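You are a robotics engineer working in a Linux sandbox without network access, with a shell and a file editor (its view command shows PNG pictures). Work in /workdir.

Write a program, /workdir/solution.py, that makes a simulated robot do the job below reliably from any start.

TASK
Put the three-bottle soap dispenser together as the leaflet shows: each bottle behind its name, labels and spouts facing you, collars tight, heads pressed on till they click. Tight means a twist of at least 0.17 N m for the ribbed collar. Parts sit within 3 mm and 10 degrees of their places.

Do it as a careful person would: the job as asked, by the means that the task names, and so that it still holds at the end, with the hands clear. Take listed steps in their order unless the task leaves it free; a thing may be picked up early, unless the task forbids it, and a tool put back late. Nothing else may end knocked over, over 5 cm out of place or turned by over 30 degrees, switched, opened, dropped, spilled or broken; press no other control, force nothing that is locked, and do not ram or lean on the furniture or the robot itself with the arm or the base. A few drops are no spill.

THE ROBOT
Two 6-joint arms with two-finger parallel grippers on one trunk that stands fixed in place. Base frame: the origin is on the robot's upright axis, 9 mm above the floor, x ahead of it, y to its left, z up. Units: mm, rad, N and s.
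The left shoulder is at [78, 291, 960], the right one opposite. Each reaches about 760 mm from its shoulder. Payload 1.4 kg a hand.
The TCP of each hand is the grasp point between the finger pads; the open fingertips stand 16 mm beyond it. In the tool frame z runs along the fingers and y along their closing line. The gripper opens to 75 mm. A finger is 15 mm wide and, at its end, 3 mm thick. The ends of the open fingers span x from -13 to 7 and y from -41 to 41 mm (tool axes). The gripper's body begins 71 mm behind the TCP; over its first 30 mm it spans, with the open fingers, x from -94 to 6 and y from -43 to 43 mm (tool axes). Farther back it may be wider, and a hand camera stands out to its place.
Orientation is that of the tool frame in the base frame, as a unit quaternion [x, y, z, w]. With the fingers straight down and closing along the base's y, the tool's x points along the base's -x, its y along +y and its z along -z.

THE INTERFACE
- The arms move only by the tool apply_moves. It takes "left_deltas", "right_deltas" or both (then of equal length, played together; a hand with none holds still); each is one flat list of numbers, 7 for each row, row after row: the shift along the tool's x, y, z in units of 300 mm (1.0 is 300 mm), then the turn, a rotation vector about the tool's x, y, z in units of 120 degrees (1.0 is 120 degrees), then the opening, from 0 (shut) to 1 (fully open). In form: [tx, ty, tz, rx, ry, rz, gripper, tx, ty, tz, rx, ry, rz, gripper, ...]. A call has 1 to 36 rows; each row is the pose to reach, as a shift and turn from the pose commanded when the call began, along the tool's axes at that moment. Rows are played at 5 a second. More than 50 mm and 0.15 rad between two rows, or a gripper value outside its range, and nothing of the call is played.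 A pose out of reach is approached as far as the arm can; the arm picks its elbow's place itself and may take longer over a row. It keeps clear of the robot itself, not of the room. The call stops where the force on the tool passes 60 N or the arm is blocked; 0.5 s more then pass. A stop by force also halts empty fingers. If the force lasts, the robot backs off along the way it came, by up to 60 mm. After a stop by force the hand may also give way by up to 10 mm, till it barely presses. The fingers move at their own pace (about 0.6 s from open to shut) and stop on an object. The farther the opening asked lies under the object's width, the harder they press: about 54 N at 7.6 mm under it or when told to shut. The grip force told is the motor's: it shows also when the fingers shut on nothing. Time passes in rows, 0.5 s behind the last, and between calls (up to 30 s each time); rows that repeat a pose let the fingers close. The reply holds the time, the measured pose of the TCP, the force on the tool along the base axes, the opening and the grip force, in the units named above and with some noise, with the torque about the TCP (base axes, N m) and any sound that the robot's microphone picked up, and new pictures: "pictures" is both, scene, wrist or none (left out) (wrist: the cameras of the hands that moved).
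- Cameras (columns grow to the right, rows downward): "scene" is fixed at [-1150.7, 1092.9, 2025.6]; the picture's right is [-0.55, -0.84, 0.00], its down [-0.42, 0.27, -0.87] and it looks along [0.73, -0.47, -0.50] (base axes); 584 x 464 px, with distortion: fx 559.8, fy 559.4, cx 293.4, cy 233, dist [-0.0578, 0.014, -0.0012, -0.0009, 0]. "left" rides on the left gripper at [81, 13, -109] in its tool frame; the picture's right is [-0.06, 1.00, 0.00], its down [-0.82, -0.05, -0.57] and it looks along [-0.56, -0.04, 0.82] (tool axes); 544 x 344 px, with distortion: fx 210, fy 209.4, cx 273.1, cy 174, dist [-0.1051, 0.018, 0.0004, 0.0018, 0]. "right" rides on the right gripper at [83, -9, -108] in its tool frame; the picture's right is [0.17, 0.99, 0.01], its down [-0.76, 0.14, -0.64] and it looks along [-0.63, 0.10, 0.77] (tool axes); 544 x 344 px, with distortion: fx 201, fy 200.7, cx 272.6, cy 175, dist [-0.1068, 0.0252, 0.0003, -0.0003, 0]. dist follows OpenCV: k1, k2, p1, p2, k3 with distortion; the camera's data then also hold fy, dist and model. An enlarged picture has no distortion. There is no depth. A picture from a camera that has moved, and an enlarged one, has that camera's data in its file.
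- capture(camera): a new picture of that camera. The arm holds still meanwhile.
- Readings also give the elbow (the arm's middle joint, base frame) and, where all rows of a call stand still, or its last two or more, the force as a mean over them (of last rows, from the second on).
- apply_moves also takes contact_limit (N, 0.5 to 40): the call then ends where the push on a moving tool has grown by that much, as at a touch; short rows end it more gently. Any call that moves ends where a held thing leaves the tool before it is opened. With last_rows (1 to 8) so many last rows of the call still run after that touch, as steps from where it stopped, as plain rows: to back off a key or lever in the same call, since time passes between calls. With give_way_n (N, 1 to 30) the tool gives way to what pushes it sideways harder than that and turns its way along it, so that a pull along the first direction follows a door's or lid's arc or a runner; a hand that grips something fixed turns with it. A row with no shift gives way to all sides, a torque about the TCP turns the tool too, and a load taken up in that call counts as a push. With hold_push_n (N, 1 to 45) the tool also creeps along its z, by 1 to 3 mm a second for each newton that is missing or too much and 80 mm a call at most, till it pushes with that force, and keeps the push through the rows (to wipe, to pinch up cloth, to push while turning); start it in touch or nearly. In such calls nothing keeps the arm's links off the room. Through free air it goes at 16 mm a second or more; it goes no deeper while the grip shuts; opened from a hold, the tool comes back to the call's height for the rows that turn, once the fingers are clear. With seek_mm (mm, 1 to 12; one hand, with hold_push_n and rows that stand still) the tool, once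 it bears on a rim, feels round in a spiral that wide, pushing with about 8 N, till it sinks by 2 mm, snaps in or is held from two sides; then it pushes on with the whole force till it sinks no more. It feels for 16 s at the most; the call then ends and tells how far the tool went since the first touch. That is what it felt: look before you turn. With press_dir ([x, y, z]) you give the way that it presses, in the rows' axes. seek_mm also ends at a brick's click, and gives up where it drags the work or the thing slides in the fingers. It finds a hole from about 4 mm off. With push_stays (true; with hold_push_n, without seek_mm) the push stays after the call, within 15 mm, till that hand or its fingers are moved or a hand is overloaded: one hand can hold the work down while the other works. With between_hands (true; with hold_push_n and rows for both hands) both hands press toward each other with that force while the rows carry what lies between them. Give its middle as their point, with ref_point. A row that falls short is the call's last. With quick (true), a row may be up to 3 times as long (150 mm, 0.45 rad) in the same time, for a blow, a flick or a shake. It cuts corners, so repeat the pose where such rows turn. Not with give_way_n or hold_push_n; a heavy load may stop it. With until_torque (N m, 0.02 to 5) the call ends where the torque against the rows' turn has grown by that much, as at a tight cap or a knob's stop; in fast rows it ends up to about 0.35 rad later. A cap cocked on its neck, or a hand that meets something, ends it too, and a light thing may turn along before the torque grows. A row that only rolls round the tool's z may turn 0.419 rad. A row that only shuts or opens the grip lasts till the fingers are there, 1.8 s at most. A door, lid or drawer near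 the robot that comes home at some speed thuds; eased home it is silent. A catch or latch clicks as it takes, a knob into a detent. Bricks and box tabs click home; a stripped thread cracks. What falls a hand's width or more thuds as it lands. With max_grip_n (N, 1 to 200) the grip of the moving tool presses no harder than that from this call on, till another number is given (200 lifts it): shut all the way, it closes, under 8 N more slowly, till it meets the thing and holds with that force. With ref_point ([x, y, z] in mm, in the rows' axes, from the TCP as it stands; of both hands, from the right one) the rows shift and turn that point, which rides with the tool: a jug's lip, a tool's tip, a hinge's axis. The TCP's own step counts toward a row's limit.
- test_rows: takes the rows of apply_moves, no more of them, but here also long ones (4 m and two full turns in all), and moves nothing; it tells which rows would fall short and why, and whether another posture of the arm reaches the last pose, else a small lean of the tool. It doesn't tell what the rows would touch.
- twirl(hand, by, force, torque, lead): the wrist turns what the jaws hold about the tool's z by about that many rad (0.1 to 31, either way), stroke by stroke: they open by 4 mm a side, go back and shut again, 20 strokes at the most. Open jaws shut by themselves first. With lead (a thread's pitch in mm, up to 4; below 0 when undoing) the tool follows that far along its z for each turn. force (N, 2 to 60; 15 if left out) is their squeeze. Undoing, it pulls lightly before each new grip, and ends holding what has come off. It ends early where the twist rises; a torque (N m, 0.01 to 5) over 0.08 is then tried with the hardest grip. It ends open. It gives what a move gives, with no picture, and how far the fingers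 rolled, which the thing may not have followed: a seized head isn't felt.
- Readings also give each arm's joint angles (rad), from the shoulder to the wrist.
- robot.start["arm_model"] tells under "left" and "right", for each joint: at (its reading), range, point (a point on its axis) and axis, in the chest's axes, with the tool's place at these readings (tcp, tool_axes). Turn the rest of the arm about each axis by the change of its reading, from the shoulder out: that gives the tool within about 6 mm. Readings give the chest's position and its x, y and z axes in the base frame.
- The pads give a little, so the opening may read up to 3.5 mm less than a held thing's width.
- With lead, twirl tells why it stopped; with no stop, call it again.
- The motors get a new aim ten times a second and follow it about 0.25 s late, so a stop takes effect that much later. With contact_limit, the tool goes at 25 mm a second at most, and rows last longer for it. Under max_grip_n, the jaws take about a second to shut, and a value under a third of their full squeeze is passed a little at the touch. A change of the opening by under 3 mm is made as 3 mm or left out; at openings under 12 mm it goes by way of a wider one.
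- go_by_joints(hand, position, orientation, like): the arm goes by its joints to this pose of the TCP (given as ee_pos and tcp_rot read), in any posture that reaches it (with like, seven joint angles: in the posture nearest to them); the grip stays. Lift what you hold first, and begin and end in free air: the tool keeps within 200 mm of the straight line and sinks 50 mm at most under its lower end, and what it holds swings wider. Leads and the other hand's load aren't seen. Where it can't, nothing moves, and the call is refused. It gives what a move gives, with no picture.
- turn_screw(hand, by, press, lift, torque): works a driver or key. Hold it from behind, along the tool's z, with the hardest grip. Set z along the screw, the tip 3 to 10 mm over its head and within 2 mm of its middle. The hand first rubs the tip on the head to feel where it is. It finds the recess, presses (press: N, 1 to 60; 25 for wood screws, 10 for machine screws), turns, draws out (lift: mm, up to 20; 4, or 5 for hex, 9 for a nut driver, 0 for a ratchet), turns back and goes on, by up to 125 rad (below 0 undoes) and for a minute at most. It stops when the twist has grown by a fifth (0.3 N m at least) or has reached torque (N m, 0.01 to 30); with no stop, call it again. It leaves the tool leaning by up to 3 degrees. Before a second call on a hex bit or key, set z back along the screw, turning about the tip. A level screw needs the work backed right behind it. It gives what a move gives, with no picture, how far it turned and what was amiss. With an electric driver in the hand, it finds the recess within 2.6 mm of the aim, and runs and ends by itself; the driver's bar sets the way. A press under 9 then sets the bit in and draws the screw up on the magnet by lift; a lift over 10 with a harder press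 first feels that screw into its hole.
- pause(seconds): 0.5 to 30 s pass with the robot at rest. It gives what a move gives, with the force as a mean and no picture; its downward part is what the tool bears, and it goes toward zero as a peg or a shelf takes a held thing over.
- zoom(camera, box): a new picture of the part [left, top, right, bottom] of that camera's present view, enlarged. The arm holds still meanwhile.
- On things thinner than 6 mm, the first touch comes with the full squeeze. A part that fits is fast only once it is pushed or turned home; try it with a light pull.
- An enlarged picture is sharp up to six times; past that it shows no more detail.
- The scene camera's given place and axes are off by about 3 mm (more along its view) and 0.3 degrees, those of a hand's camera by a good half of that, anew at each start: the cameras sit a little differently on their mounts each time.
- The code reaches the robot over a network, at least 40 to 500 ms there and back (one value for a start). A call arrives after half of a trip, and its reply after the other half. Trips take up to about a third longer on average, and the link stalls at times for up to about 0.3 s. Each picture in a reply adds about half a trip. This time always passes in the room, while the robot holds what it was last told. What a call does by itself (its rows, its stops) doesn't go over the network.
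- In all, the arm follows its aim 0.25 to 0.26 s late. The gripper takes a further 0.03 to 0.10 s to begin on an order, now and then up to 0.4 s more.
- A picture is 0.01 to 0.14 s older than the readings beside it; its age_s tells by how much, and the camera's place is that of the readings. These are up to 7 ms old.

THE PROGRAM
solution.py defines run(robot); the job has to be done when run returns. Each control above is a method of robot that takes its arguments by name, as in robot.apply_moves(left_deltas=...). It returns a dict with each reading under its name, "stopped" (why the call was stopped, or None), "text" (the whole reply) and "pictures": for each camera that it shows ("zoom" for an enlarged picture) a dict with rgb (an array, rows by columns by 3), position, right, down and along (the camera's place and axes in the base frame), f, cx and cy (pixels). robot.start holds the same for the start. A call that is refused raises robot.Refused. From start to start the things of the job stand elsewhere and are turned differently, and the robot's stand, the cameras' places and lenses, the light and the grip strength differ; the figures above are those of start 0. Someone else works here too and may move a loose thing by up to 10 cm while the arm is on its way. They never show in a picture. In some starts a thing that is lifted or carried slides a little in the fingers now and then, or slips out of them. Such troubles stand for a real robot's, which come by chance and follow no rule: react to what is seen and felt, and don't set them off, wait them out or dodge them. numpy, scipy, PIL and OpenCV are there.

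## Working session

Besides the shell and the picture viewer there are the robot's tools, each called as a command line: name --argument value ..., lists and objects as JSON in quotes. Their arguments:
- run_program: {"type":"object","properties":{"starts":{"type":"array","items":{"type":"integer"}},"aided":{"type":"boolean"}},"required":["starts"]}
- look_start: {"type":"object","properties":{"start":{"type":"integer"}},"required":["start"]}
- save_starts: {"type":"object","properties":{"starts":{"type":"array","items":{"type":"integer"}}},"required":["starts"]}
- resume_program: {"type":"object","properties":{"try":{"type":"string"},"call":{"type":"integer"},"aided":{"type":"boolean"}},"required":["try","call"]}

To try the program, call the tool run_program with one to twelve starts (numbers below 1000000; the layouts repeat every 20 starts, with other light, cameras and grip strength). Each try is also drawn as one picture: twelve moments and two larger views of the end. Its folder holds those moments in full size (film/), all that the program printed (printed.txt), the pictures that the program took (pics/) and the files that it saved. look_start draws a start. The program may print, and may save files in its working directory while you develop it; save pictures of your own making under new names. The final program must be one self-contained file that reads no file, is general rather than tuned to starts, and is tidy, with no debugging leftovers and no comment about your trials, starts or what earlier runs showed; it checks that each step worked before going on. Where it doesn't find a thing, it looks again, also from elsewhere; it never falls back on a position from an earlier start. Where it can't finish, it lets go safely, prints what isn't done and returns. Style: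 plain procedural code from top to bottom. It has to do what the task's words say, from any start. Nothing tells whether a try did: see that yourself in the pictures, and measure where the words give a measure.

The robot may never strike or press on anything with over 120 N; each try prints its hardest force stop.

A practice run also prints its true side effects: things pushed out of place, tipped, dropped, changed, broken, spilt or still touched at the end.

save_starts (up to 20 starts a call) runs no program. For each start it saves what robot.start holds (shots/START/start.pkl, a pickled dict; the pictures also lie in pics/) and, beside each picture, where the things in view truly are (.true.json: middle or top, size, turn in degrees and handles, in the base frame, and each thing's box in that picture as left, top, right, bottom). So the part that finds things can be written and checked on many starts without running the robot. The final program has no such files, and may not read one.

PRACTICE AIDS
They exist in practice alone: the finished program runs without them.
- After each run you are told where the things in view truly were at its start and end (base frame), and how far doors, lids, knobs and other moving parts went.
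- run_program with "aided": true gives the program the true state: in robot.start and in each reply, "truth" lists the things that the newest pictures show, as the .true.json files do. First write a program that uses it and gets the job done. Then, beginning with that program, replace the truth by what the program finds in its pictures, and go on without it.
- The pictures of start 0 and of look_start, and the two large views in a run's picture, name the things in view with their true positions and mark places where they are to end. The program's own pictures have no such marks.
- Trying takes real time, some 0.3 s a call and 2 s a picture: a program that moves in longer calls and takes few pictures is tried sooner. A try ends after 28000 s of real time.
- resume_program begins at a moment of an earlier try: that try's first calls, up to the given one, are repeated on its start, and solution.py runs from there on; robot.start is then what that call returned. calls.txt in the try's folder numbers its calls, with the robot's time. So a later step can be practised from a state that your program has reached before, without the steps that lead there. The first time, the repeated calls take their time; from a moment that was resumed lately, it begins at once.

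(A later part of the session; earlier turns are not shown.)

```bash
cd /workdir; ls; ls dev; wc -l dev/*.py; cat dev/kin.py dev/cam.py dev/kit.py
```

```text
dev
pics
runs
shots
solution.py
start0
tmp
cam.py
edges.py
exp0.py
exp1.py
geo.py
kin.py
kit.py
mont.py
off.py
off2.py
track.py
truth.py
   18 dev/cam.py
  207 dev/edges.py
   30 dev/exp0.py
   13 dev/exp1.py
   35 dev/geo.py
   99 dev/kin.py
   20 dev/kit.py
   15 dev/mont.py
  102 dev/off.py
    6 dev/off2.py
  215 dev/track.py
    8 dev/truth.py
  768 total
import numpy as np
import cv2
from scipy.spatial.transform import Rotation

SIDE = {"left": -1.0, "right": 1.0}
UPPER, FORE, BEND, LINK = 264.0, 252.25, 0.24, 74.0
WRIST = np.array([-44.0, 0.0, -166.3])
LOW = np.array([-2.55, -1.535, 0.24, -1.535, -1.535, -2.059])
HIGH = np.array([2.55, 2.059, 3.054, 1.535, 1.535, 2.059])


def rot(axis, angle):
    c, s = np.cos(angle), np.sin(angle)
    i, j = (axis + 1) % 3, (axis + 2) % 3
    R = np.eye(3)
    R[i, i], R[i, j], R[j, i], R[j, j] = c, -s, s, c
    return R


def expm(v):
    return cv2.Rodrigues(np.asarray(v, float))[0]


def logm(R):
    return Rotation.from_matrix(R).as_rotvec()


def pose(R=None, p=(0, 0, 0)):
    T = np.eye(4)
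    if R is not None:
        T[:3, :3] = R
    T[:3, 3] = p
    return T


def inv(T):
    return np.linalg.inv(T)


def apply(T, p):
    return np.asarray(p, float) @ T[:3, :3].T + T[:3, 3]


def chain(hand, q):
    """The tool's pose, and a point on each joint's axis and that axis."""
    base = np.array([60.0, -300.0 * SIDE[hand], 960.0])
    R = rot(2, q[0])
    out, side, up = R.T
    shoulder = base + 20.0 * out
    a, b, c = q[1], q[1] + q[2] - BEND, q[1] + q[2] + q[3]
    elbow = shoulder + UPPER * (np.sin(a) * out + np.cos(a) * up)
    pitch = elbow + FORE * (np.sin(b) * out + np.cos(b) * up)
    R4 = R @ rot(1, c)
    wrist = pitch + LINK * R4[:, 2]
    R6 = R4 @ rot(0, q[4]) @ rot(2, q[5])
    points = np.array([base, shoulder, elbow, pitch, wrist, wrist])
    axes = np.array([up, side, side, side, R4[:, 0], R6[:, 2]])
    return pose(R6, wrist - R6 @ WRIST), points, axes


def fk(hand, q):
    return chain(hand, q)[0]


def ik(hand, T):
    """Joint angles for a tool pose, or None where the arm is too short."""
    wrist = apply(T, WRIST) - [60.0, -300.0 * SIDE[hand], 960.0]
    q0 = np.arctan2(wrist[1], wrist[0])
    M = rot(2, -q0) @ T[:3, :3]
    c = np.arctan2(M[0, 2], M[2, 2]) % (2 * np.pi)
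    r = np.hypot(wrist[0], wrist[1]) - 20.0 - LINK * np.sin(c)
    z = wrist[2] - LINK * np.cos(c)
    cosine = (r * r + z * z - UPPER ** 2 - FORE ** 2) / (2 * UPPER * FORE)
    if abs(cosine) > 1:
        return None
    e = np.arccos(cosine)
    q1 = np.arctan2(r, z) - np.arctan2(FORE * np.sin(e), UPPER + FORE * cosine)
    return np.array([q0, q1, e + BEND, c - q1 - e - BEND, -np.arcsin(np.clip(M[1, 2], -1, 1)), np.arctan2(M[1, 0], M[1, 1])])


def facing(heading, lean):
    """Tool axes with a level closing line: fingers down, leaning toward the heading."""
    return rot(2, heading) @ rot(1, np.pi - lean)


def read_joints(reply, hand):
    q, s = reply[hand + "_joint angles"], SIDE[hand]
    return np.array([s * q[0], q[1], q[3], q[4], s * (q[5] - np.pi / 2), s * q[6]])


def read_pose(reply, hand):
    return pose(Rotation.from_quat(reply[hand + "_tcp_rot"]).as_matrix(), reply[hand + "_ee_pos"])


def jacobian(hand, q, point=None):
    """Shift of a point that rides with the tool (mm) and the tool's turn, for each joint."""
    T, points, axes = chain(hand, q)
    point = T[:3, 3] if point is None else point
    return np.vstack([np.cross(axes, point - points).T, axes.T])


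def camera_pose(picture):
    R = np.array([picture["right"], picture["down"], picture["along"]], float).T
    u, _, vt = np.linalg.svd(R)
    return pose(u @ vt, picture["position"])


def to_pixels(picture, points):
    """Pixels of points that are given in the camera's axes."""
    z = np.maximum(points[..., 2], 1.0)
    x, y = points[..., 0] / z, points[..., 1] / z
    if picture.get("dist") is not None:
        k1, k2, p1, p2, k3 = picture["dist"]
        r2 = np.minimum(x * x + y * y, 6.0)
        k = 1 + r2 * (k1 + r2 * (k2 + r2 * k3))
        x, y = x * k + 2 * p1 * x * y + p2 * (r2 + 2 * x * x), y * k + p1 * (r2 + 2 * y * y) + 2 * p2 * x * y
    return np.stack([picture["f"] * x + picture["cx"], picture.get("fy", picture["f"]) * y + picture["cy"]], -1)


# The kit in its own units, which are millimetres but for a common scale that is measured at each start.
# The origin lies on the mat under the holder's middle: x to the right, y to the back, z up.
PITCH, POST_X = 68.0, 114.0
FLOOR_Z, RIM_Z, SHOULDER_Z, NECK_Z = 13.0, 47.0, 113.0, 135.0
MAT = [box(-440, 440, -165, 165, -8, 0, edges="outline")]
HOLDER = ([box(-124.8, 124.8, -42.3, 42.3, -2, 13), box(-97.5, 97.5, -29.5, -25.9, 13, 47), box(-97.5, 97.5, 25.9, 29.5, 13, 47)]
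          + [box(a, b, -25.9, 25.9, 13, 47) for a, b in ((-97.5, -93.9), (-42.1, -25.9), (25.9, 42.1), (93.9, 97.5))]
          + [rod(3.85, 13, 129.7, x) for x in (-POST_X, POST_X)]
          + [box(x - 29.1, x + 29.1, -29.7, -29.6, 22, 38, edges="outline") for x in (-PITCH, 0, PITCH)])
RACK = [box(225, 375, 90, 130, 104, 110), box(225, 232.7, 90, 130, 0, 104), box(367.3, 375, 90, 130, 0, 104)]
SHAPES = {
    "bottle": [box(-25, 25, -25, 25, -0.4, 100.6, 4.5), rod(11.5, 100, 122), hole(7, 122)],
    "plate": [box(-125, 125, -20, 20, 0, 6)] + [hole(12.9, 6, x) for x in (-PITCH, 0, PITCH)] + [hole(4.25, 6, x) for x in (-POST_X, POST_X)],
    "stem": [rod(2.5, 0, 66, edges="outline"), rod(6.5, 74, 105, edges="outline"), rod(11, 105, 107),
             rod(6.7, 107, 127, rounding=0.8), rod(3.9, 127, 137.5, rounding=0.8)],
    "collar": [rod(16.5, 0, 16, rounding=0.7), hole(7, 16)],
    "head": [rod(13, 15, 21, rounding=1.6), rod(10.9, 0, 15), box(-4, 4, -34, -8, 14.2, 19.9, 1.6)],
}
```

```bash
cd /workdir; cat dev/edges.py dev/track.py
```

```text
def box(x0, x1, y0, y1, z0, z1, rounding=0.0, edges="all"):
    return {"kind": "box", "low": np.array([x0, y0, z0], float), "high": np.array([x1, y1, z1], float), "rounding": rounding, "edges": edges}


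def rod(radius, z0, z1, x=0.0, rounding=0.0, edges="all"):
    return {"kind": "rod", "low": np.array([x - radius, -radius, z0], float), "high": np.array([x + radius, radius, z1], float), "rounding": rounding, "edges": edges}


def hole(radius, z, x=0.0):
    return dict(rod(radius, z, z, x), kind="hole")


def stroke(start, end, outward):
    return {"kind": "stroke", "low": np.array(start, float), "high": np.array(end, float), "outward": outward, "rounding": 0.0, "edges": "outline"}


def unit(v):
    return v / np.maximum(np.linalg.norm(v, axis=-1, keepdims=True), 1e-9)


def spread(low, high, step):
    n = int(np.clip(round((high - low) / step + 0.013), 1, 90))
    return low + (high - low) * (np.arange(n) + 0.5) / n


def shape_edges(shape, eye, step):
    """Points on the edges that a shape turns to the eye, their outward normals, and which are on its outline."""
    r = shape["rounding"]
    low, high = shape["low"] + r, shape["high"] - r
    middle, axes = (low + high) / 2, np.eye(3)
    runs = []
    if shape["kind"] == "stroke":
        points = low + spread(0, np.linalg.norm(high - low), step)[:, None] * unit(high - low)
        return points, 0 * points + shape["outward"], 0 * points + unit(high - low), np.ones(len(points), bool)
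    if shape["kind"] == "box":
        for a in range(3):
            b, c = (a + 1) % 3, (a + 2) % 3
            if high[a] - low[a] < 3:
                continue
            along = spread(low[a], high[a], step)
            for sb in (-1, 1):
                for sc in (-1, 1):
                    p = np.tile(middle + (sb * axes[b] + sc * axes[c]) * (high - middle), (len(along), 1))
                    p[:, a] = along
                    runs.append((p, sb * axes[b], sc * axes[c]))
    else:
        radius = high[1]
        angle = spread(0, 2 * np.pi, min(step / radius, 0.5))
        radial = np.stack([np.cos(angle), np.sin(angle), 0 * angle], 1)
        runs.append(([middle[0], 0, high[2]] + radius * radial, axes[2], radial))
        if shape["kind"] == "rod":
            runs.append(([middle[0], 0, low[2]] + radius * radial, -axes[2], radial))
            flat = (eye - middle) * [1, 1, 0]
            swing = np.arccos(min(1.0, radius / max(np.linalg.norm(flat), 1e-6)))
            z = spread(low[2], high[2], step)
            for sign in (-1, 1):
                normal = rot(2, sign * swing) @ unit(flat)
                p = [middle[0], 0, 0] + radius * normal + z[:, None] * axes[2]
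                runs.append((p, rot(2, 0.7) @ normal, rot(2, -0.7) @ normal))
    points, first, second = (np.concatenate([np.broadcast_to(run[k], run[0].shape) for run in runs]) for k in range(3))
    sight = unit(eye - points)
    one, two = (first * sight).sum(1), (second * sight).sum(1)
    outline = (one > 0) != (two > 0)
    keep = outline | ((one > 0) & (shape["edges"] == "all") & (r < 0.6))
    if shape["kind"] == "hole":
        keep, outline = one > 0, np.zeros(len(one), bool)
    normals = unit(np.cross(np.cross(first, second), sight))
    normals *= np.where((normals * (first + second)).sum(1) < 0, -1, 1)[:, None]
    tangents = unit(np.cross(first, second))
    return (points + r * normals)[keep], normals[keep], tangents[keep], outline[keep]


def blocked(shape, eye, points, grow=0.0):
    """Which points the shape hides from the eye."""
    shrink = 0.25 + 0.6 * shape["rounding"] - grow
    low, high = shape["low"] + shrink, shape["high"] - shrink
    if shape["kind"] in ("hole", "stroke") or (high <= low).any():
        return np.zeros(len(points), bool)
    ray = points - eye
    ray = np.where(np.abs(ray) < 1e-6, 1e-6, ray)
    a, b = (low - eye) / ray, (high - eye) / ray
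    enter, leave = np.minimum(a, b).max(1), np.maximum(a, b).min(1)
    if shape["kind"] == "rod":
        offset = eye[:2] - (low + high)[:2] / 2
        square = (ray[:, :2] ** 2).sum(1)
        nearest = -(ray[:, :2] @ offset) / square
        half = np.sqrt(np.maximum(nearest ** 2 - (offset @ offset - high[1] ** 2) / square, 0))
        enter, leave = np.maximum(enter, nearest - half), np.minimum(leave, nearest + half)
    return (enter < leave) & (enter < 1) & (leave > 0)


def hidden(things, eye, points):
    out = np.zeros(len(points), bool)
    for shapes, T in things:
        back = inv(T)
        e, p = apply(back, eye), apply(back, points)
        for shape in shapes:
            out |= blocked(shape, e, p)
    return out


def sample(image, pixels):
    pixels = np.asarray(pixels, np.float32)
    flat = pixels.reshape(-1, 2)
    pad = -len(flat) % 1000 if len(flat) else 1000
    grid = np.vstack([flat, np.zeros((pad, 2), np.float32)]).reshape(-1, 1000, 2)
    out = cv2.remap(image, grid, None, cv2.INTER_LINEAR, borderMode=cv2.BORDER_REPLICATE)
    return out.reshape((-1,) + image.shape[2:])[:len(flat)].reshape(pixels.shape[:-1] + image.shape[2:])


def project(view, points):
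    return to_pixels(view, apply(inv(view["T"]), points))


def in_sight(view, points, others=()):
    local = apply(inv(view["T"]), points)
    pixels = to_pixels(view, local)
    height, width = view["rgb"].shape[:2]
    ok = (local[:, 2] > 20) & (np.hypot(local[:, 0], local[:, 1]) < 2.2 * local[:, 2])
    ok &= (pixels > 4).all(1) & (pixels < [width - 5, height - 5]).all(1)
    ok &= sample(view["mask"], pixels) == 0
    ok[ok] = ~hidden(others, view["T"][:3, 3], points[ok])
    return ok


def model_edges(view, shapes, T, others, step):
    """The visible edges of a thing, in its own axes."""
    eye = apply(inv(T), view["T"][:3, 3])
    parts = [shape_edges(shape, eye, step) for shape in shapes if shape["edges"]]
    edges = [np.concatenate(column) for column in zip(*parts)]
    ok = in_sight(view, apply(T, edges[0]), [(shapes, T)] + list(others))
    return [column[ok] for column in edges]


def edge_pixels(view, M, edges):
    """Where edges lie in the picture, and their outward normals there; M takes them to the camera's axes."""
    points, normals, tangents, _ = edges
    pixels = to_pixels(view, apply(M, points))
    along = unit(to_pixels(view, apply(M, points + 0.1 * tangents)) - pixels)
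    across = along[:, ::-1] * [1, -1]
    outward = to_pixels(view, apply(M, points + 0.1 * normals)) - pixels
    return pixels, across * np.where((across * outward).sum(1) < 0, -1, 1)[:, None]


def find_steps(image, pixels, across, reach, signed=False):
    """The strongest steps of colour across each edge point: their offsets in pixels and their strengths."""
    offsets = np.arange(-reach - 2, reach + 2.1, 0.5)
    along = across[:, ::-1] * [1, -1]
    grid = pixels[:, None, None] + offsets[None, :, None, None] * across[:, None, None] + np.array([-2, -0.7, 0.7, 2])[:, None] * along[:, None, None]
    values = sample(image, grid).reshape(grid.shape[:3] + (-1 if len(pixels) else 1,))
    profile = values.mean(2)
    slope = (profile[:, 4:] + profile[:, 3:-1] - profile[:, 1:-3] - profile[:, :-4]) / 3
    skew = np.linalg.norm(values[:, 2:-2, 3] - values[:, 2:-2, 0], axis=-1) / 4
    size = np.maximum(-slope[..., 0], 0) if signed else np.linalg.norm(slope, axis=-1)
    a, b, c = size[:, :-2], size[:, 1:-1], size[:, 2:]
    strength = np.where((b > a) & (b >= c), np.maximum(b - 1.5 * skew[:, 1:-1], 0), 0)
    place = offsets[3:-3] + 0.25 * np.clip((a - c) / np.minimum(a - 2 * b + c, -1e-6), -1, 1)
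    best = np.argsort(-strength, axis=1)[:, :4]
    return np.take_along_axis(place, best, 1), np.take_along_axis(strength, best, 1)


def fit(jobs, sigma, reaches, x=None):
    """Finds the parameters, with prior widths sigma, that lay the models' edges on the pictures' edges.

    A job names a view, shapes, what hides them, and poses(x): the poses of the camera and of the shapes.
    Gives the parameters, their information matrix and, for each job, the edge points found and looked for.
    """
    sigma = np.asarray(sigma, float)
    x = np.zeros(len(sigma)) if x is None else np.array(x, float)
    prior = np.diag(sigma ** -2)
    for reach in reaches:
        columns = []
        for number, job in enumerate(jobs):
            camera, T = job["poses"](x)
            view, M = dict(job["view"], T=camera), inv(camera) @ T
            edges = model_edges(view, job["shapes"], T, job.get("others", ()), job.get("step") or 4 * np.linalg.norm(M[:3, 3]) / view["f"])
            if "cue" in job:
                edges = [column[edges[3]] for column in edges]
            pixels, across = edge_pixels(view, M, edges)
            slopes = []
            for nudge in np.diag(sigma * 1e-3):
                camera, T = job["poses"](x + nudge)
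                slopes.append(((to_pixels(view, apply(inv(camera) @ T, edges[0])) - pixels) * across).sum(1) / nudge.sum())
            blur = np.hypot(0.45, job.get("slack", 0.08) * view["f"] / np.linalg.norm(apply(M, edges[0]), axis=1))
            steps = find_steps(job.get("cue", view["tone"]), pixels, across, reach, "cue" in job)
            columns.append((np.array(slopes).T, blur, np.full(len(blur), number)) + steps)
        J, blur, owner, place, strength = (np.concatenate(column) for column in zip(*columns))
        trust = strength ** 2 / (strength ** 2 + 9.0) * (0.6 + 0.4 * strength / np.maximum(strength[:, :1], 1e-6))
        change, index = np.zeros(len(x)), np.arange(len(J))
        for width in (0.7, 0.5, 0.35, 0.25, 0.18, 0.18):
            scale = np.hypot(blur, width * reach)
            misses = place - (J @ change)[:, None]
            weights = trust / (1 + (misses / scale[:, None]) ** 2 / 2) ** 2
            choice = weights.argmax(1)
            weight = weights[index, choice] / (3 * scale) ** 2
            information = J.T @ (J * weight[:, None])
            change = np.linalg.solve(information + prior, J.T @ (weight * place[index, choice]) - prior @ x)
        x = x + change
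    good = (np.abs(misses[index, choice]) < 2.2 * blur) & (strength[index, choice] > 1.5)
    return x, information, np.array([(good[owner == k].sum(), (owner == k).sum()) for k in range(len(jobs))])


def shifted(T, x):
    """A pose shifted by x[:3] and turned about its own origin by x[3:], both along the outer axes."""
    return pose(expm(x[3:6]) @ T[:3, :3], T[:3, 3] + x[:3])


# What is known so far: the robot, each arm's readings, the calibration and the loose things.
STATE = {}
ARMS = {}
THINGS = []

# The calibration is one Kalman filter: the kit's place, turn and scale, then for each arm
# six joint offsets, three sags under weight and six joint plays that change as the arm moves.
BLOCK = {"left": 5, "right": 20}
OFFSET_SIGMA = [0.015, 0.018, 0.018, 0.05, 0.03, 0.035]
SAG, SAG_SIGMA = [0.0012, 0.0012, 0.005], [0.0005, 0.001, 0.004]
PLAY_SIGMA = np.array([0.003, 0.002, 0.002, 0.005, 0.005, 0.006])
EYE = np.eye(4)


def to_kit(T, theta=None):
    theta = STATE["theta"] if theta is None else theta
    R = rot(2, -theta[3])
    return pose(R @ T[:3, :3], R @ (T[:3, 3] - theta[:3]) / theta[4])


def to_base(T):
    theta = STATE["theta"]
    R = rot(2, theta[3])
    return pose(R @ T[:3, :3], R @ T[:3, 3] * theta[4] + theta[:3])


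def scale():
    return STATE["theta"][4]


def joint_error(hand, q, theta=None):
    """How far the joints truly stand from their readings."""
    part = (STATE["theta"] if theta is None else theta)[BLOCK[hand]:]
    pitch = q[1] + q[2] + q[3]
    wrist = (0.97 + 0.52 * np.cos(q[4])) * np.sin(pitch)
    elbow = wrist + 5.1 * np.sin(q[1] + q[2] - BEND)
    weight = [0, elbow + 8.5 * np.sin(q[1]), elbow, wrist, 0.52 * np.sin(q[4]) * np.cos(pitch), 0]
    return part[:6] + part[[6, 6, 7, 8, 8, 8]] * weight + part[9:15]


def hand_pose(hand, q=None, theta=None, mount=EYE):
    """Where the tool, or a thing mounted on it, truly is in the kit's frame."""
    q = ARMS[hand]["q"] if q is None else q
    return to_kit(fk(hand, q + joint_error(hand, q, theta)) @ mount, theta)


def joints_for(hand, T):
    """The joint readings at which the tool truly stands at a pose of the kit's frame."""
    q = ik(hand, to_base(T))
    return None if q is None else q - joint_error(hand, q - joint_error(hand, q))


def take_readings(reply):
    for hand, arm in ARMS.items():
        q, T = read_joints(reply, hand), read_pose(reply, hand)
        model, weight = fk(hand, q), np.array([6.0] * 3 + [1000.0] * 3)
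        A = jacobian(hand, q) * weight[:, None]
        miss = np.r_[T[:3, 3] - model[:3, 3], logm(T[:3, :3] @ model[:3, :3].T)] * weight
        q = q + np.linalg.solve(A.T @ A + np.eye(6) / 0.0007 ** 2, A.T @ miss)
        if "theta" in STATE:
            moved = np.abs(q - arm["q"])
            keep = np.ones(len(STATE["theta"]))
            play = BLOCK[hand] + 9 + np.arange(6)
            keep[play] = np.exp(-moved.sum() / 0.8 - np.minimum(moved / 0.05, 0.15))
            STATE["theta"] = STATE["theta"] * np.where(moved.sum() > 0.1, keep, 1)
            STATE["spread"] = STATE["spread"] * np.outer(keep, keep)
            STATE["spread"][play, play] += (1 - keep[play] ** 2) * PLAY_SIGMA ** 2
        arm.update(q=q, read=T, width=reply[hand + "_gripper_width"], force=np.array(reply[hand + "_ft_force"]))


def hand_hulls(width):
    """Corners of convex pieces of the gripper, in the tool's frame."""
    tip = [(5, 0, 15.5), (-6.5, 0, 15.5), (5.5, 2.8, 15.3), (-6.5, 2.8, 15.3)]
    knee = [(5.5, 0, -11), (-26.5, 0, -11), (5.5, 7.3, -11), (-26.5, 7.3, -11)]
    root = [(5.5, 0, -72), (-88, 0, -66), (5.5, 32, -69), (-88, 25, -72)]
    reach = max(50.0, width / 2 + 30)
    hulls = [np.array([(x, y, z) for x in (-94, 7) for y in (-reach, reach) for z in (-69, -125)], float)]
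    for side in (-1, 1):
        hulls += [(np.array(piece, float) + [0, width / 2, 0]) * [1, side, 1] for piece in (tip + knee, knee + root)]
    return hulls


def make_view(picture, camera):
    """A picture made ready for measuring: its tones, the gripper's mask and the camera's pose in the kit's frame."""
    view = dict(picture, camera=camera, mask=np.zeros(picture["rgb"].shape[:2], np.uint8))
    view["tone"] = cv2.GaussianBlur(16 * np.sqrt(picture["rgb"].astype(np.float32) + 10), (0, 0), 0.6)
    if camera == "scene":
        view["T"] = STATE.get("scene")
    elif "mount" in ARMS[camera]:
        arm = ARMS[camera]
        view["T"] = hand_pose(camera, mount=arm["mount"]) if "theta" in STATE else None
        for corners in hand_hulls(arm["width"]):
            points = ((corners[:, None] + corners) / 2).reshape(-1, 3)
            cv2.fillConvexPoly(view["mask"], cv2.convexHull(to_pixels(view, apply(inv(arm["mount"]), points)).round().astype(np.int32)), 1)
        margin = 2 * int(2.5 + view["f"] / 250) + 1
        view["mask"] = cv2.dilate(view["mask"], np.ones((margin, margin), np.uint8))
    return view


def calibrate_mount(hand, pictures):
    """Finds the camera's true place on the hand from the outlines of the fingers."""
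    arm = ARMS[hand]
    given = inv(fk(hand, arm["q"])) @ camera_pose(pictures[0])
    lines = [((4, 0, 15.25), (-4, 0, 15.3), (0, -1, 0)), ((-8.35, 0, 13), (-27.85, 0, -13), (0, -1, 0)), ((5.5, 2.9, 14), (5.5, 7.15, -10), (0, 1, 0)),
             ((5.5, 9.3, -16), (5.5, 21.4, -45), (0, 1, 0)), ((5.5, 0.5, 15.05), (5.5, 2.2, 15.05), (1, 0, 1))]
    gap = np.array([0, arm["width"] / 2, 0])
    shapes = [stroke((a + gap) * flip, (b + gap) * flip, out * flip) for a, b, out in lines for flip in np.array([(1, -1, 1), (1, 1, 1)])]
    arm.pop("mount", None)
    views = [make_view(picture, hand) for picture in pictures]
    jobs = [{"view": view, "shapes": shapes, "poses": lambda x: (shifted(given, x), EYE), "cue": -view["tone"].mean(2)} for view in views]
    x, _, found = fit(jobs, [2] * 3 + [0.003] * 3, [12, 6, 3, 2])
    arm["mount"] = shifted(given, x) if share(found) > 0.4 else given


def share(found):
    return found[:, 0].sum() / max(found[:, 1].sum(), 1)


def standing(skip=None):
    """Shapes and poses of all that stands on the table."""
    loose = [(SHAPES[thing["kind"]], thing["T"]) for thing in THINGS if thing is not skip and not thing.get("hand")]
    return [(MAT, EYE), (HOLDER, EYE), (RACK, EYE)] + loose


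def in_hands(skip=None):
    return [(SHAPES[thing["kind"]], hand_pose(thing["hand"]) @ thing["grip"]) for thing in THINGS if thing is not skip and thing.get("hand")]


def mat_cue(view):
    return cv2.GaussianBlur(0.5 * view["tone"][..., 2] - view["tone"][..., 0], (0, 0), 0.8)


def landmark_jobs(views, camera):
    """Jobs for fit that hold the mat and what stands on it against the views; camera(x) is the pose tried."""
    jobs, others = [], standing() + in_hands()
    for view in views:
        for number, (shapes, T) in enumerate(standing()):
            job = {"view": view, "shapes": shapes, "others": others, "slack": 0.25 if number < 3 else 1.5, "poses": lambda x, T=T: (camera(x), T)}
            if shapes is MAT:
                jobs.append(dict(job, cue=mat_cue(view), step=5))
            elif number < 3 or in_sight(view, apply(T, [shape["high"] for shape in shapes])).any():
                jobs.append(job)
    return jobs


def locate_hand(hand, views):
    """Measures where the hand's camera stands against the kit and takes that into the calibration."""
    theta, P, mount = STATE["theta"], STATE["spread"], ARMS[hand]["mount"]
    expected = hand_pose(hand, mount=mount)
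    J = np.zeros((6, len(theta)))
    for k in [*range(5), *range(BLOCK[hand], BLOCK[hand] + 15)]:
        T = hand_pose(hand, theta=theta + 1e-5 * np.eye(len(theta))[k], mount=mount)
        J[:, k] = np.r_[T[:3, 3] - expected[:3, 3], logm(T[:3, :3] @ expected[:3, :3].T)] / 1e-5
    S = J @ P @ J.T + np.diag([0.5] * 3 + [0.0015] * 3) ** 2
    L = np.linalg.cholesky(S)
    jobs = landmark_jobs(views, lambda x: shifted(expected, L @ x))
    fixed = [job for job in jobs if job["slack"] < 1 and job["view"] is views[0]]
    unsure = np.trace(S[3:, 3:]) > 0.025 ** 2
    x, _, found = fit(fixed, np.ones(6), [8, 4, 2])
    if unsure or share(found) < 0.6:
        wide = np.ones(6) * (1 if unsure else 3)
        for begin in np.random.default_rng(0).normal(size=(14, 6)) * wide * np.linspace(0, 1.3, 14)[:, None]:
            begin = fit(fixed[:1], wide, [30, 15, 8], begin)[0] if unsure else begin
            other, _, count = fit(fixed, wide, [10, 6, 4, 2], begin)
            if share(count) - 0.003 * (other / wide) @ (other / wide) > share(found) - 0.003 * (x / wide) @ (x / wide):
                x, found = other, count
    if share(found) < 0.5 or found[:, 0].sum() < (200 if unsure else 25):
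        return False
    x, information, _ = fit(jobs, np.ones(6), [4, 2], x)
    gain = P @ J.T @ inv(S)
    STATE["theta"] = theta + gain @ L @ x
    STATE["spread"] = P - gain @ (S - L @ inv(np.eye(6) + information) @ L.T) @ gain.T
    for view in views:
        view["T"] = shifted(expected, L @ x)
    return True


def find_kit(view, camera, sigma):
    """Looks for the mat in a view whose camera has about this pose in the base frame, and begins the calibration."""
    cell, height = 6.0, 746.0
    xs, ys = np.arange(-300, 1300, cell), np.arange(-1200, 1200, cell)
    grid = np.stack([*np.meshgrid(xs, ys), np.full((len(ys), len(xs)), height)], -1)
    placed = dict(view, T=camera)
    flat = cv2.GaussianBlur(sample(mat_cue(view), project(placed, grid)), (0, 0), 1.3)
    seen = cv2.erode(in_sight(placed, grid.reshape(-1, 3)).reshape(flat.shape).astype(np.uint8), np.ones((5, 5), np.uint8))
    dy, dx = np.gradient(flat)
    dx, dy = (d * seen / (np.hypot(dx, dy) + 2.0) for d in (dx, dy))
    peaks = []
    for yaw in np.radians(np.arange(-170, -10, 2.0)):
        kernels = np.zeros((2, 171, 171), np.float32)
        corners = np.array([(-1, -1), (1, -1), (1, 1), (-1, 1), (-1, -1)]) * MAT[0]["high"][:2] @ rot(2, yaw)[:2, :2].T * 0.97 / cell
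        for a, b in zip(corners, corners[1:]):
            for kernel, inward in zip(kernels, unit(b - a)[::-1] * [-1, 1]):
                cv2.line(kernel, (a + 85).round().astype(int), (b + 85).round().astype(int), float(inward))
        score = sum(cv2.filter2D(d, -1, kernel, borderType=cv2.BORDER_CONSTANT) for d, kernel in zip((dx, dy), kernels))
        _, top, _, (column, row) = cv2.minMaxLoc(score)
        peaks.append((top / np.hypot(*kernels).sum(), xs[column], ys[row], yaw))
    tries = []
    for _, x, y, yaw in sorted(peaks, reverse=True)[:8]:
        def placing(p, begin=np.array([x, y, height, yaw, 0.97])):
            return to_kit(shifted(camera, p[5:]), begin + p[:5])
        widths = [30, 30, 12, 0.05, 0.03] + [sigma[0]] * 3 + [sigma[1]] * 3
        jobs = landmark_jobs([view], placing)
        p, information, found = fit(jobs, widths, [4, 2], fit(jobs[:1], widths, [16, 8, 4])[0])
        tries.append((share(found[:1]) + share(found[1:]), [x, y, height, yaw, 0.97] + p[:5], inv(information + np.diag(widths) ** 2 / np.array(widths) ** 4), placing(p)))
    quality, kit, spread_, T = max(tries, key=lambda entry: entry[0])
    if quality < 0.9:
        return False
    STATE["theta"] = np.r_[kit, ([0] * 6 + SAG + [0] * 6) * 2]
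    STATE["spread"] = np.diag(np.r_[3, 3, 3, 0.003, 0.003, (OFFSET_SIGMA + SAG_SIGMA + list(PLAY_SIGMA)) * 2] ** 2)
    STATE["spread"][:5, :5] += spread_[:5, :5]
    view["T"], view["quality"] = T, quality
    return True
```

```bash
cd /workdir; cat dev/exp0.py dev/exp1.py dev/off2.py dev/truth.py dev/mont.py; cat solution.py | tail -60
```

```text
import pickle, time
LOG=[]; CMD={}; GRIP={'left':1.0,'right':1.0}; G={}
np.set_printoptions(precision=2,suppress=True,linewidth=200)
def call(name,tag='',**kw):
    t=time.time()
    r=getattr(G['robot'],name)(**kw)
    LOG.append(dict(name=name,tag=tag,kw=kw,r=dict(r),cmd={h:CMD[h].copy() for h in CMD},wall=time.time()-t))
    if r.get('stopped'): print('STOP',tag,r['stopped'])
    return r
def rows(hand,Ts,g=None,tag='',**kw):
    if g is not None: GRIP[hand]=g
    d=[]
    for T in Ts:
        D=inv(CMD[hand])@T
        d+=list(D[:3,3]/300)+list(logm(D[:3,:3])/np.radians(120))+[GRIP[hand]]
    CMD[hand]=Ts[-1].copy()
    return call('apply_moves',tag,**{hand+'_deltas':[float(x) for x in d]},**kw)
def line(A,B,mm=30,rad=0.12):
    w=logm(A[:3,:3].T@B[:3,:3]); d=B[:3,3]-A[:3,3]
    n=max(1,int(np.ceil(max(np.linalg.norm(d)/mm,np.linalg.norm(w)/rad))))
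    return [pose(A[:3,:3]@expm(w*k/n),A[:3,3]+d*k/n) for k in range(1,n+1)]
def go(hand,T,mm=30,rad=.12,hold=0,**kw):
    return rows(hand,line(CMD[hand],T,mm,rad)+[T]*hold,**kw)
def run(robot):
    G['robot']=robot
    for h in SIDE: CMD[h]=read_pose(robot.start,h)
    LOG.append(dict(name='start',tag='',kw={},r=dict(robot.start),cmd={h:CMD[h].copy() for h in CMD},wall=0))
    try: main(robot)
    finally: pickle.dump(LOG,open('log.pkl','wb'))
def goq(h,q,**kw):
    a=ik(h,CMD[h]); n=2
    while True:
        Ts=[fk(h,a+(q-a)*k/n) for k in range(n+1)]
        if all(np.linalg.norm(A[:3,3]-B[:3,3])<40 and np.linalg.norm(logm(A[:3,:3].T@B[:3,:3]))<.13 for A,B in zip(Ts,Ts[1:])): break
        n+=1
    return rows(h,Ts[1:]+[Ts[-1]]*2,**kw)
def ok(q): return q is not None and (q>LOW+[.05,.05,.35,.08,.05,.05]).all() and (q<HIGH-.08).all()
def zoom_at(name,pic,P,k,tag):
    u=to_pixels(pic,apply(inv(camera_pose(pic)),P)); H,W=pic['rgb'].shape[:2]
    w,hh=W/k/2,H/k/2
    u=np.clip(u,[w,hh],[W-w,H-hh])
    return call('zoom',tag,camera=name,box=[int(u[0]-w),int(u[1]-hh),int(u[0]+w),int(u[1]+hh)])
exec(open('/workdir/dev/off.py').read()); exec(open('/workdir/dev/track.py').read())
import truth as TR
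def begin(n):
    d=TR.start(n); STATE.clear(); THINGS.clear(); ARMS.update(left={},right={}); take_readings(d)
    v=make_view(d['pictures']['scene'],'scene'); ok=find_kit(v,camera_pose(v),(4,.006)); STATE['scene']=v['T']
    return d,v,ok
import json,pickle,numpy as np
def things(s):
    T={}
    for c in ['scene','left','right']:
        for t in json.load(open(f'/workdir/shots/{s}/pics/000_{c}.true.json'))['things']:
            T[(t['name'],tuple(t['centre']))]=t
    return [T[k] for k in sorted(T)]
def start(s): return pickle.load(open(f'/workdir/shots/{s}/start.pkl','rb'))
import sys
from PIL import Image, ImageDraw
def mont(files,out,cols=2,scale=1.0,label=True):
    ims=[Image.open(f).convert('RGB') if isinstance(f,str) else Image.fromarray(f) for f in files]
    ims=[i.resize((int(i.width*scale),int(i.height*scale)),Image.LANCZOS) for i in ims]
    w=max(i.width for i in ims);h=max(i.height for i in ims)
    rows=(len(ims)+cols-1)//cols
    M=Image.new('RGB',(w*cols,h*rows))
    for k,i in enumerate(ims):
        if label and isinstance(files[k],str):
            ImageDraw.Draw(i).text((2,2),'/'.join(files[k].split('/')[-3:]).replace('/pics',''),fill=(255,255,0))
        M.paste(i,((k%cols)*w,(k//cols)*h))
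    M.save(out)
if __name__=='__main__':
    mont(sys.argv[4:],sys.argv[1],int(sys.argv[2]),float(sys.argv[3]))
    return call('apply_moves',tag,**{hand+'_deltas':[float(x) for x in d]},**kw)
def line(A,B,mm=30,rad=0.12):
    w=logm(A[:3,:3].T@B[:3,:3]); d=B[:3,3]-A[:3,3]
    n=max(1,int(np.ceil(max(np.linalg.norm(d)/mm,np.linalg.norm(w)/rad))))
    return [pose(A[:3,:3]@expm(w*k/n),A[:3,3]+d*k/n) for k in range(1,n+1)]
def go(hand,T,mm=30,rad=.12,hold=0,**kw):
    return rows(hand,line(CMD[hand],T,mm,rad)+[T]*hold,**kw)
def run(robot):
    G['robot']=robot
    for h in SIDE: CMD[h]=read_pose(robot.start,h)
    LOG.append(dict(name='start',tag='',kw={},r=dict(robot.start),cmd={h:CMD[h].copy() for h in CMD},wall=0))
    try: main(robot)
    finally: pickle.dump(LOG,open('log.pkl','wb'))
def goq(h,q,**kw):
    a=ik(h,CMD[h]); n=2
    while True:
        Ts=[fk(h,a+(q-a)*k/n) for k in range(n+1)]
        if all(np.linalg.norm(A[:3,3]-B[:3,3])<40 and np.linalg.norm(logm(A[:3,:3].T@B[:3,:3]))<.13 for A,B in zip(Ts,Ts[1:])): break
        n+=1
    return rows(h,Ts[1:]+[Ts[-1]]*2,**kw)
def ok(q): return q is not None and (q>LOW+[.05,.05,.35,.08,.05,.05]).all() and (q<HIGH-.08).all()
def zoom_at(name,pic,P,k,tag):
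    u=to_pixels(pic,apply(inv(camera_pose(pic)),P)); H,W=pic['rgb'].shape[:2]
    w,hh=W/k/2,H/k/2
    u=np.clip(u,[w,hh],[W-w,H-hh])
    return call('zoom',tag,camera=name,box=[int(u[0]-w),int(u[1]-hh),int(u[0]+w),int(u[1]+hh)])
def main(robot):
    tr=robot.start['truth']
    B=[t for t in tr if t['name']=='dispenser holder'][0]
    K=pose(rot(2,np.radians(B['yaw'])),B['centre'][:2]+[B['foot_top_z'][0]])
    rng=np.random.default_rng(1)
    park={h:np.array([-SIDE[h]*.7,0.0,1.7,1.3,0,0]) for h in SIDE}
    goq('right',park['right'],tag='park')
    h='left'
    FR=np.array([3,14,10,10,7,8])*1e-3
    T0=pose(facing(-0.4,0.5),[480,100,940])
    goq(h,ik(h,T0),tag='go')
    for k in range(3): rows(h,[T0]*5,tag='still')
    for mode in range(5):
        for k in range(10):
            T=pose(T0[:3,:3],T0[:3,3]+rng.normal(0,3,3)); q=ik(h,T)
            if mode==0: qs=[q]*8
            elif mode==1: qs=[q+FR*a*(-1)**i for i,a in enumerate(np.linspace(2,0.7,12))]+[q]
            elif mode==2: qs=[q+FR*a*(-1)**(i//2) for i,a in enumerate(np.linspace(1.6,0.5,12))]+[q]
            elif mode==3: qs=[q+FR*[1,1,-1,1,1,1]*a*(-1)**i for i,a in enumerate(np.linspace(3,1,8))]+[q]
            elif mode==4: qs=[q+FR*[1,1,-1,1,1,1]*a*(-1)**i for i,a in enumerate([1.7]*10)]+[q]
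            rows(h,[fk(h,x) for x in qs],tag=f'd{mode}')
    # press on the mat
    T0=pose(facing(-0.5,0.4),apply(K,[-120,-110,30]))
    goq(h,ik(h,pose(T0[:3,:3],T0[:3,3]+[0,0,140])),tag='go')
    go(h,T0,mm=15,hold=2,tag='go',pictures='wrist')
    for dz in (10,15,20,25,30,40,50,65,80,50,30,20,10,0):
        r=go(h,pose(T0[:3,:3],T0[:3,3]-[0,0,dz]),mm=5,hold=3,tag='press',pictures='wrist')
        if r['left_ft_force'][2]>40: break
    go(h,T0,mm=10,hold=3,tag='go')
    r=go(h,pose(T0[:3,:3],T0[:3,3]-[0,0,60]),mm=3,tag='touch',contact_limit=5)
    r=rows(h,[CMD[h]]*3,tag='still')
    r=rows(h,[CMD[h]]*15,tag='hold',hold_push_n=25,press_dir=[float(x) for x in -T0[2,:3]],pictures='wrist')
    r=rows(h,[CMD[h]]*3,tag='still')
    go(h,pose(T0[:3,:3],CMD[h][:3,3]+[0,0,80]),mm=10,hold=3,tag='go')
```

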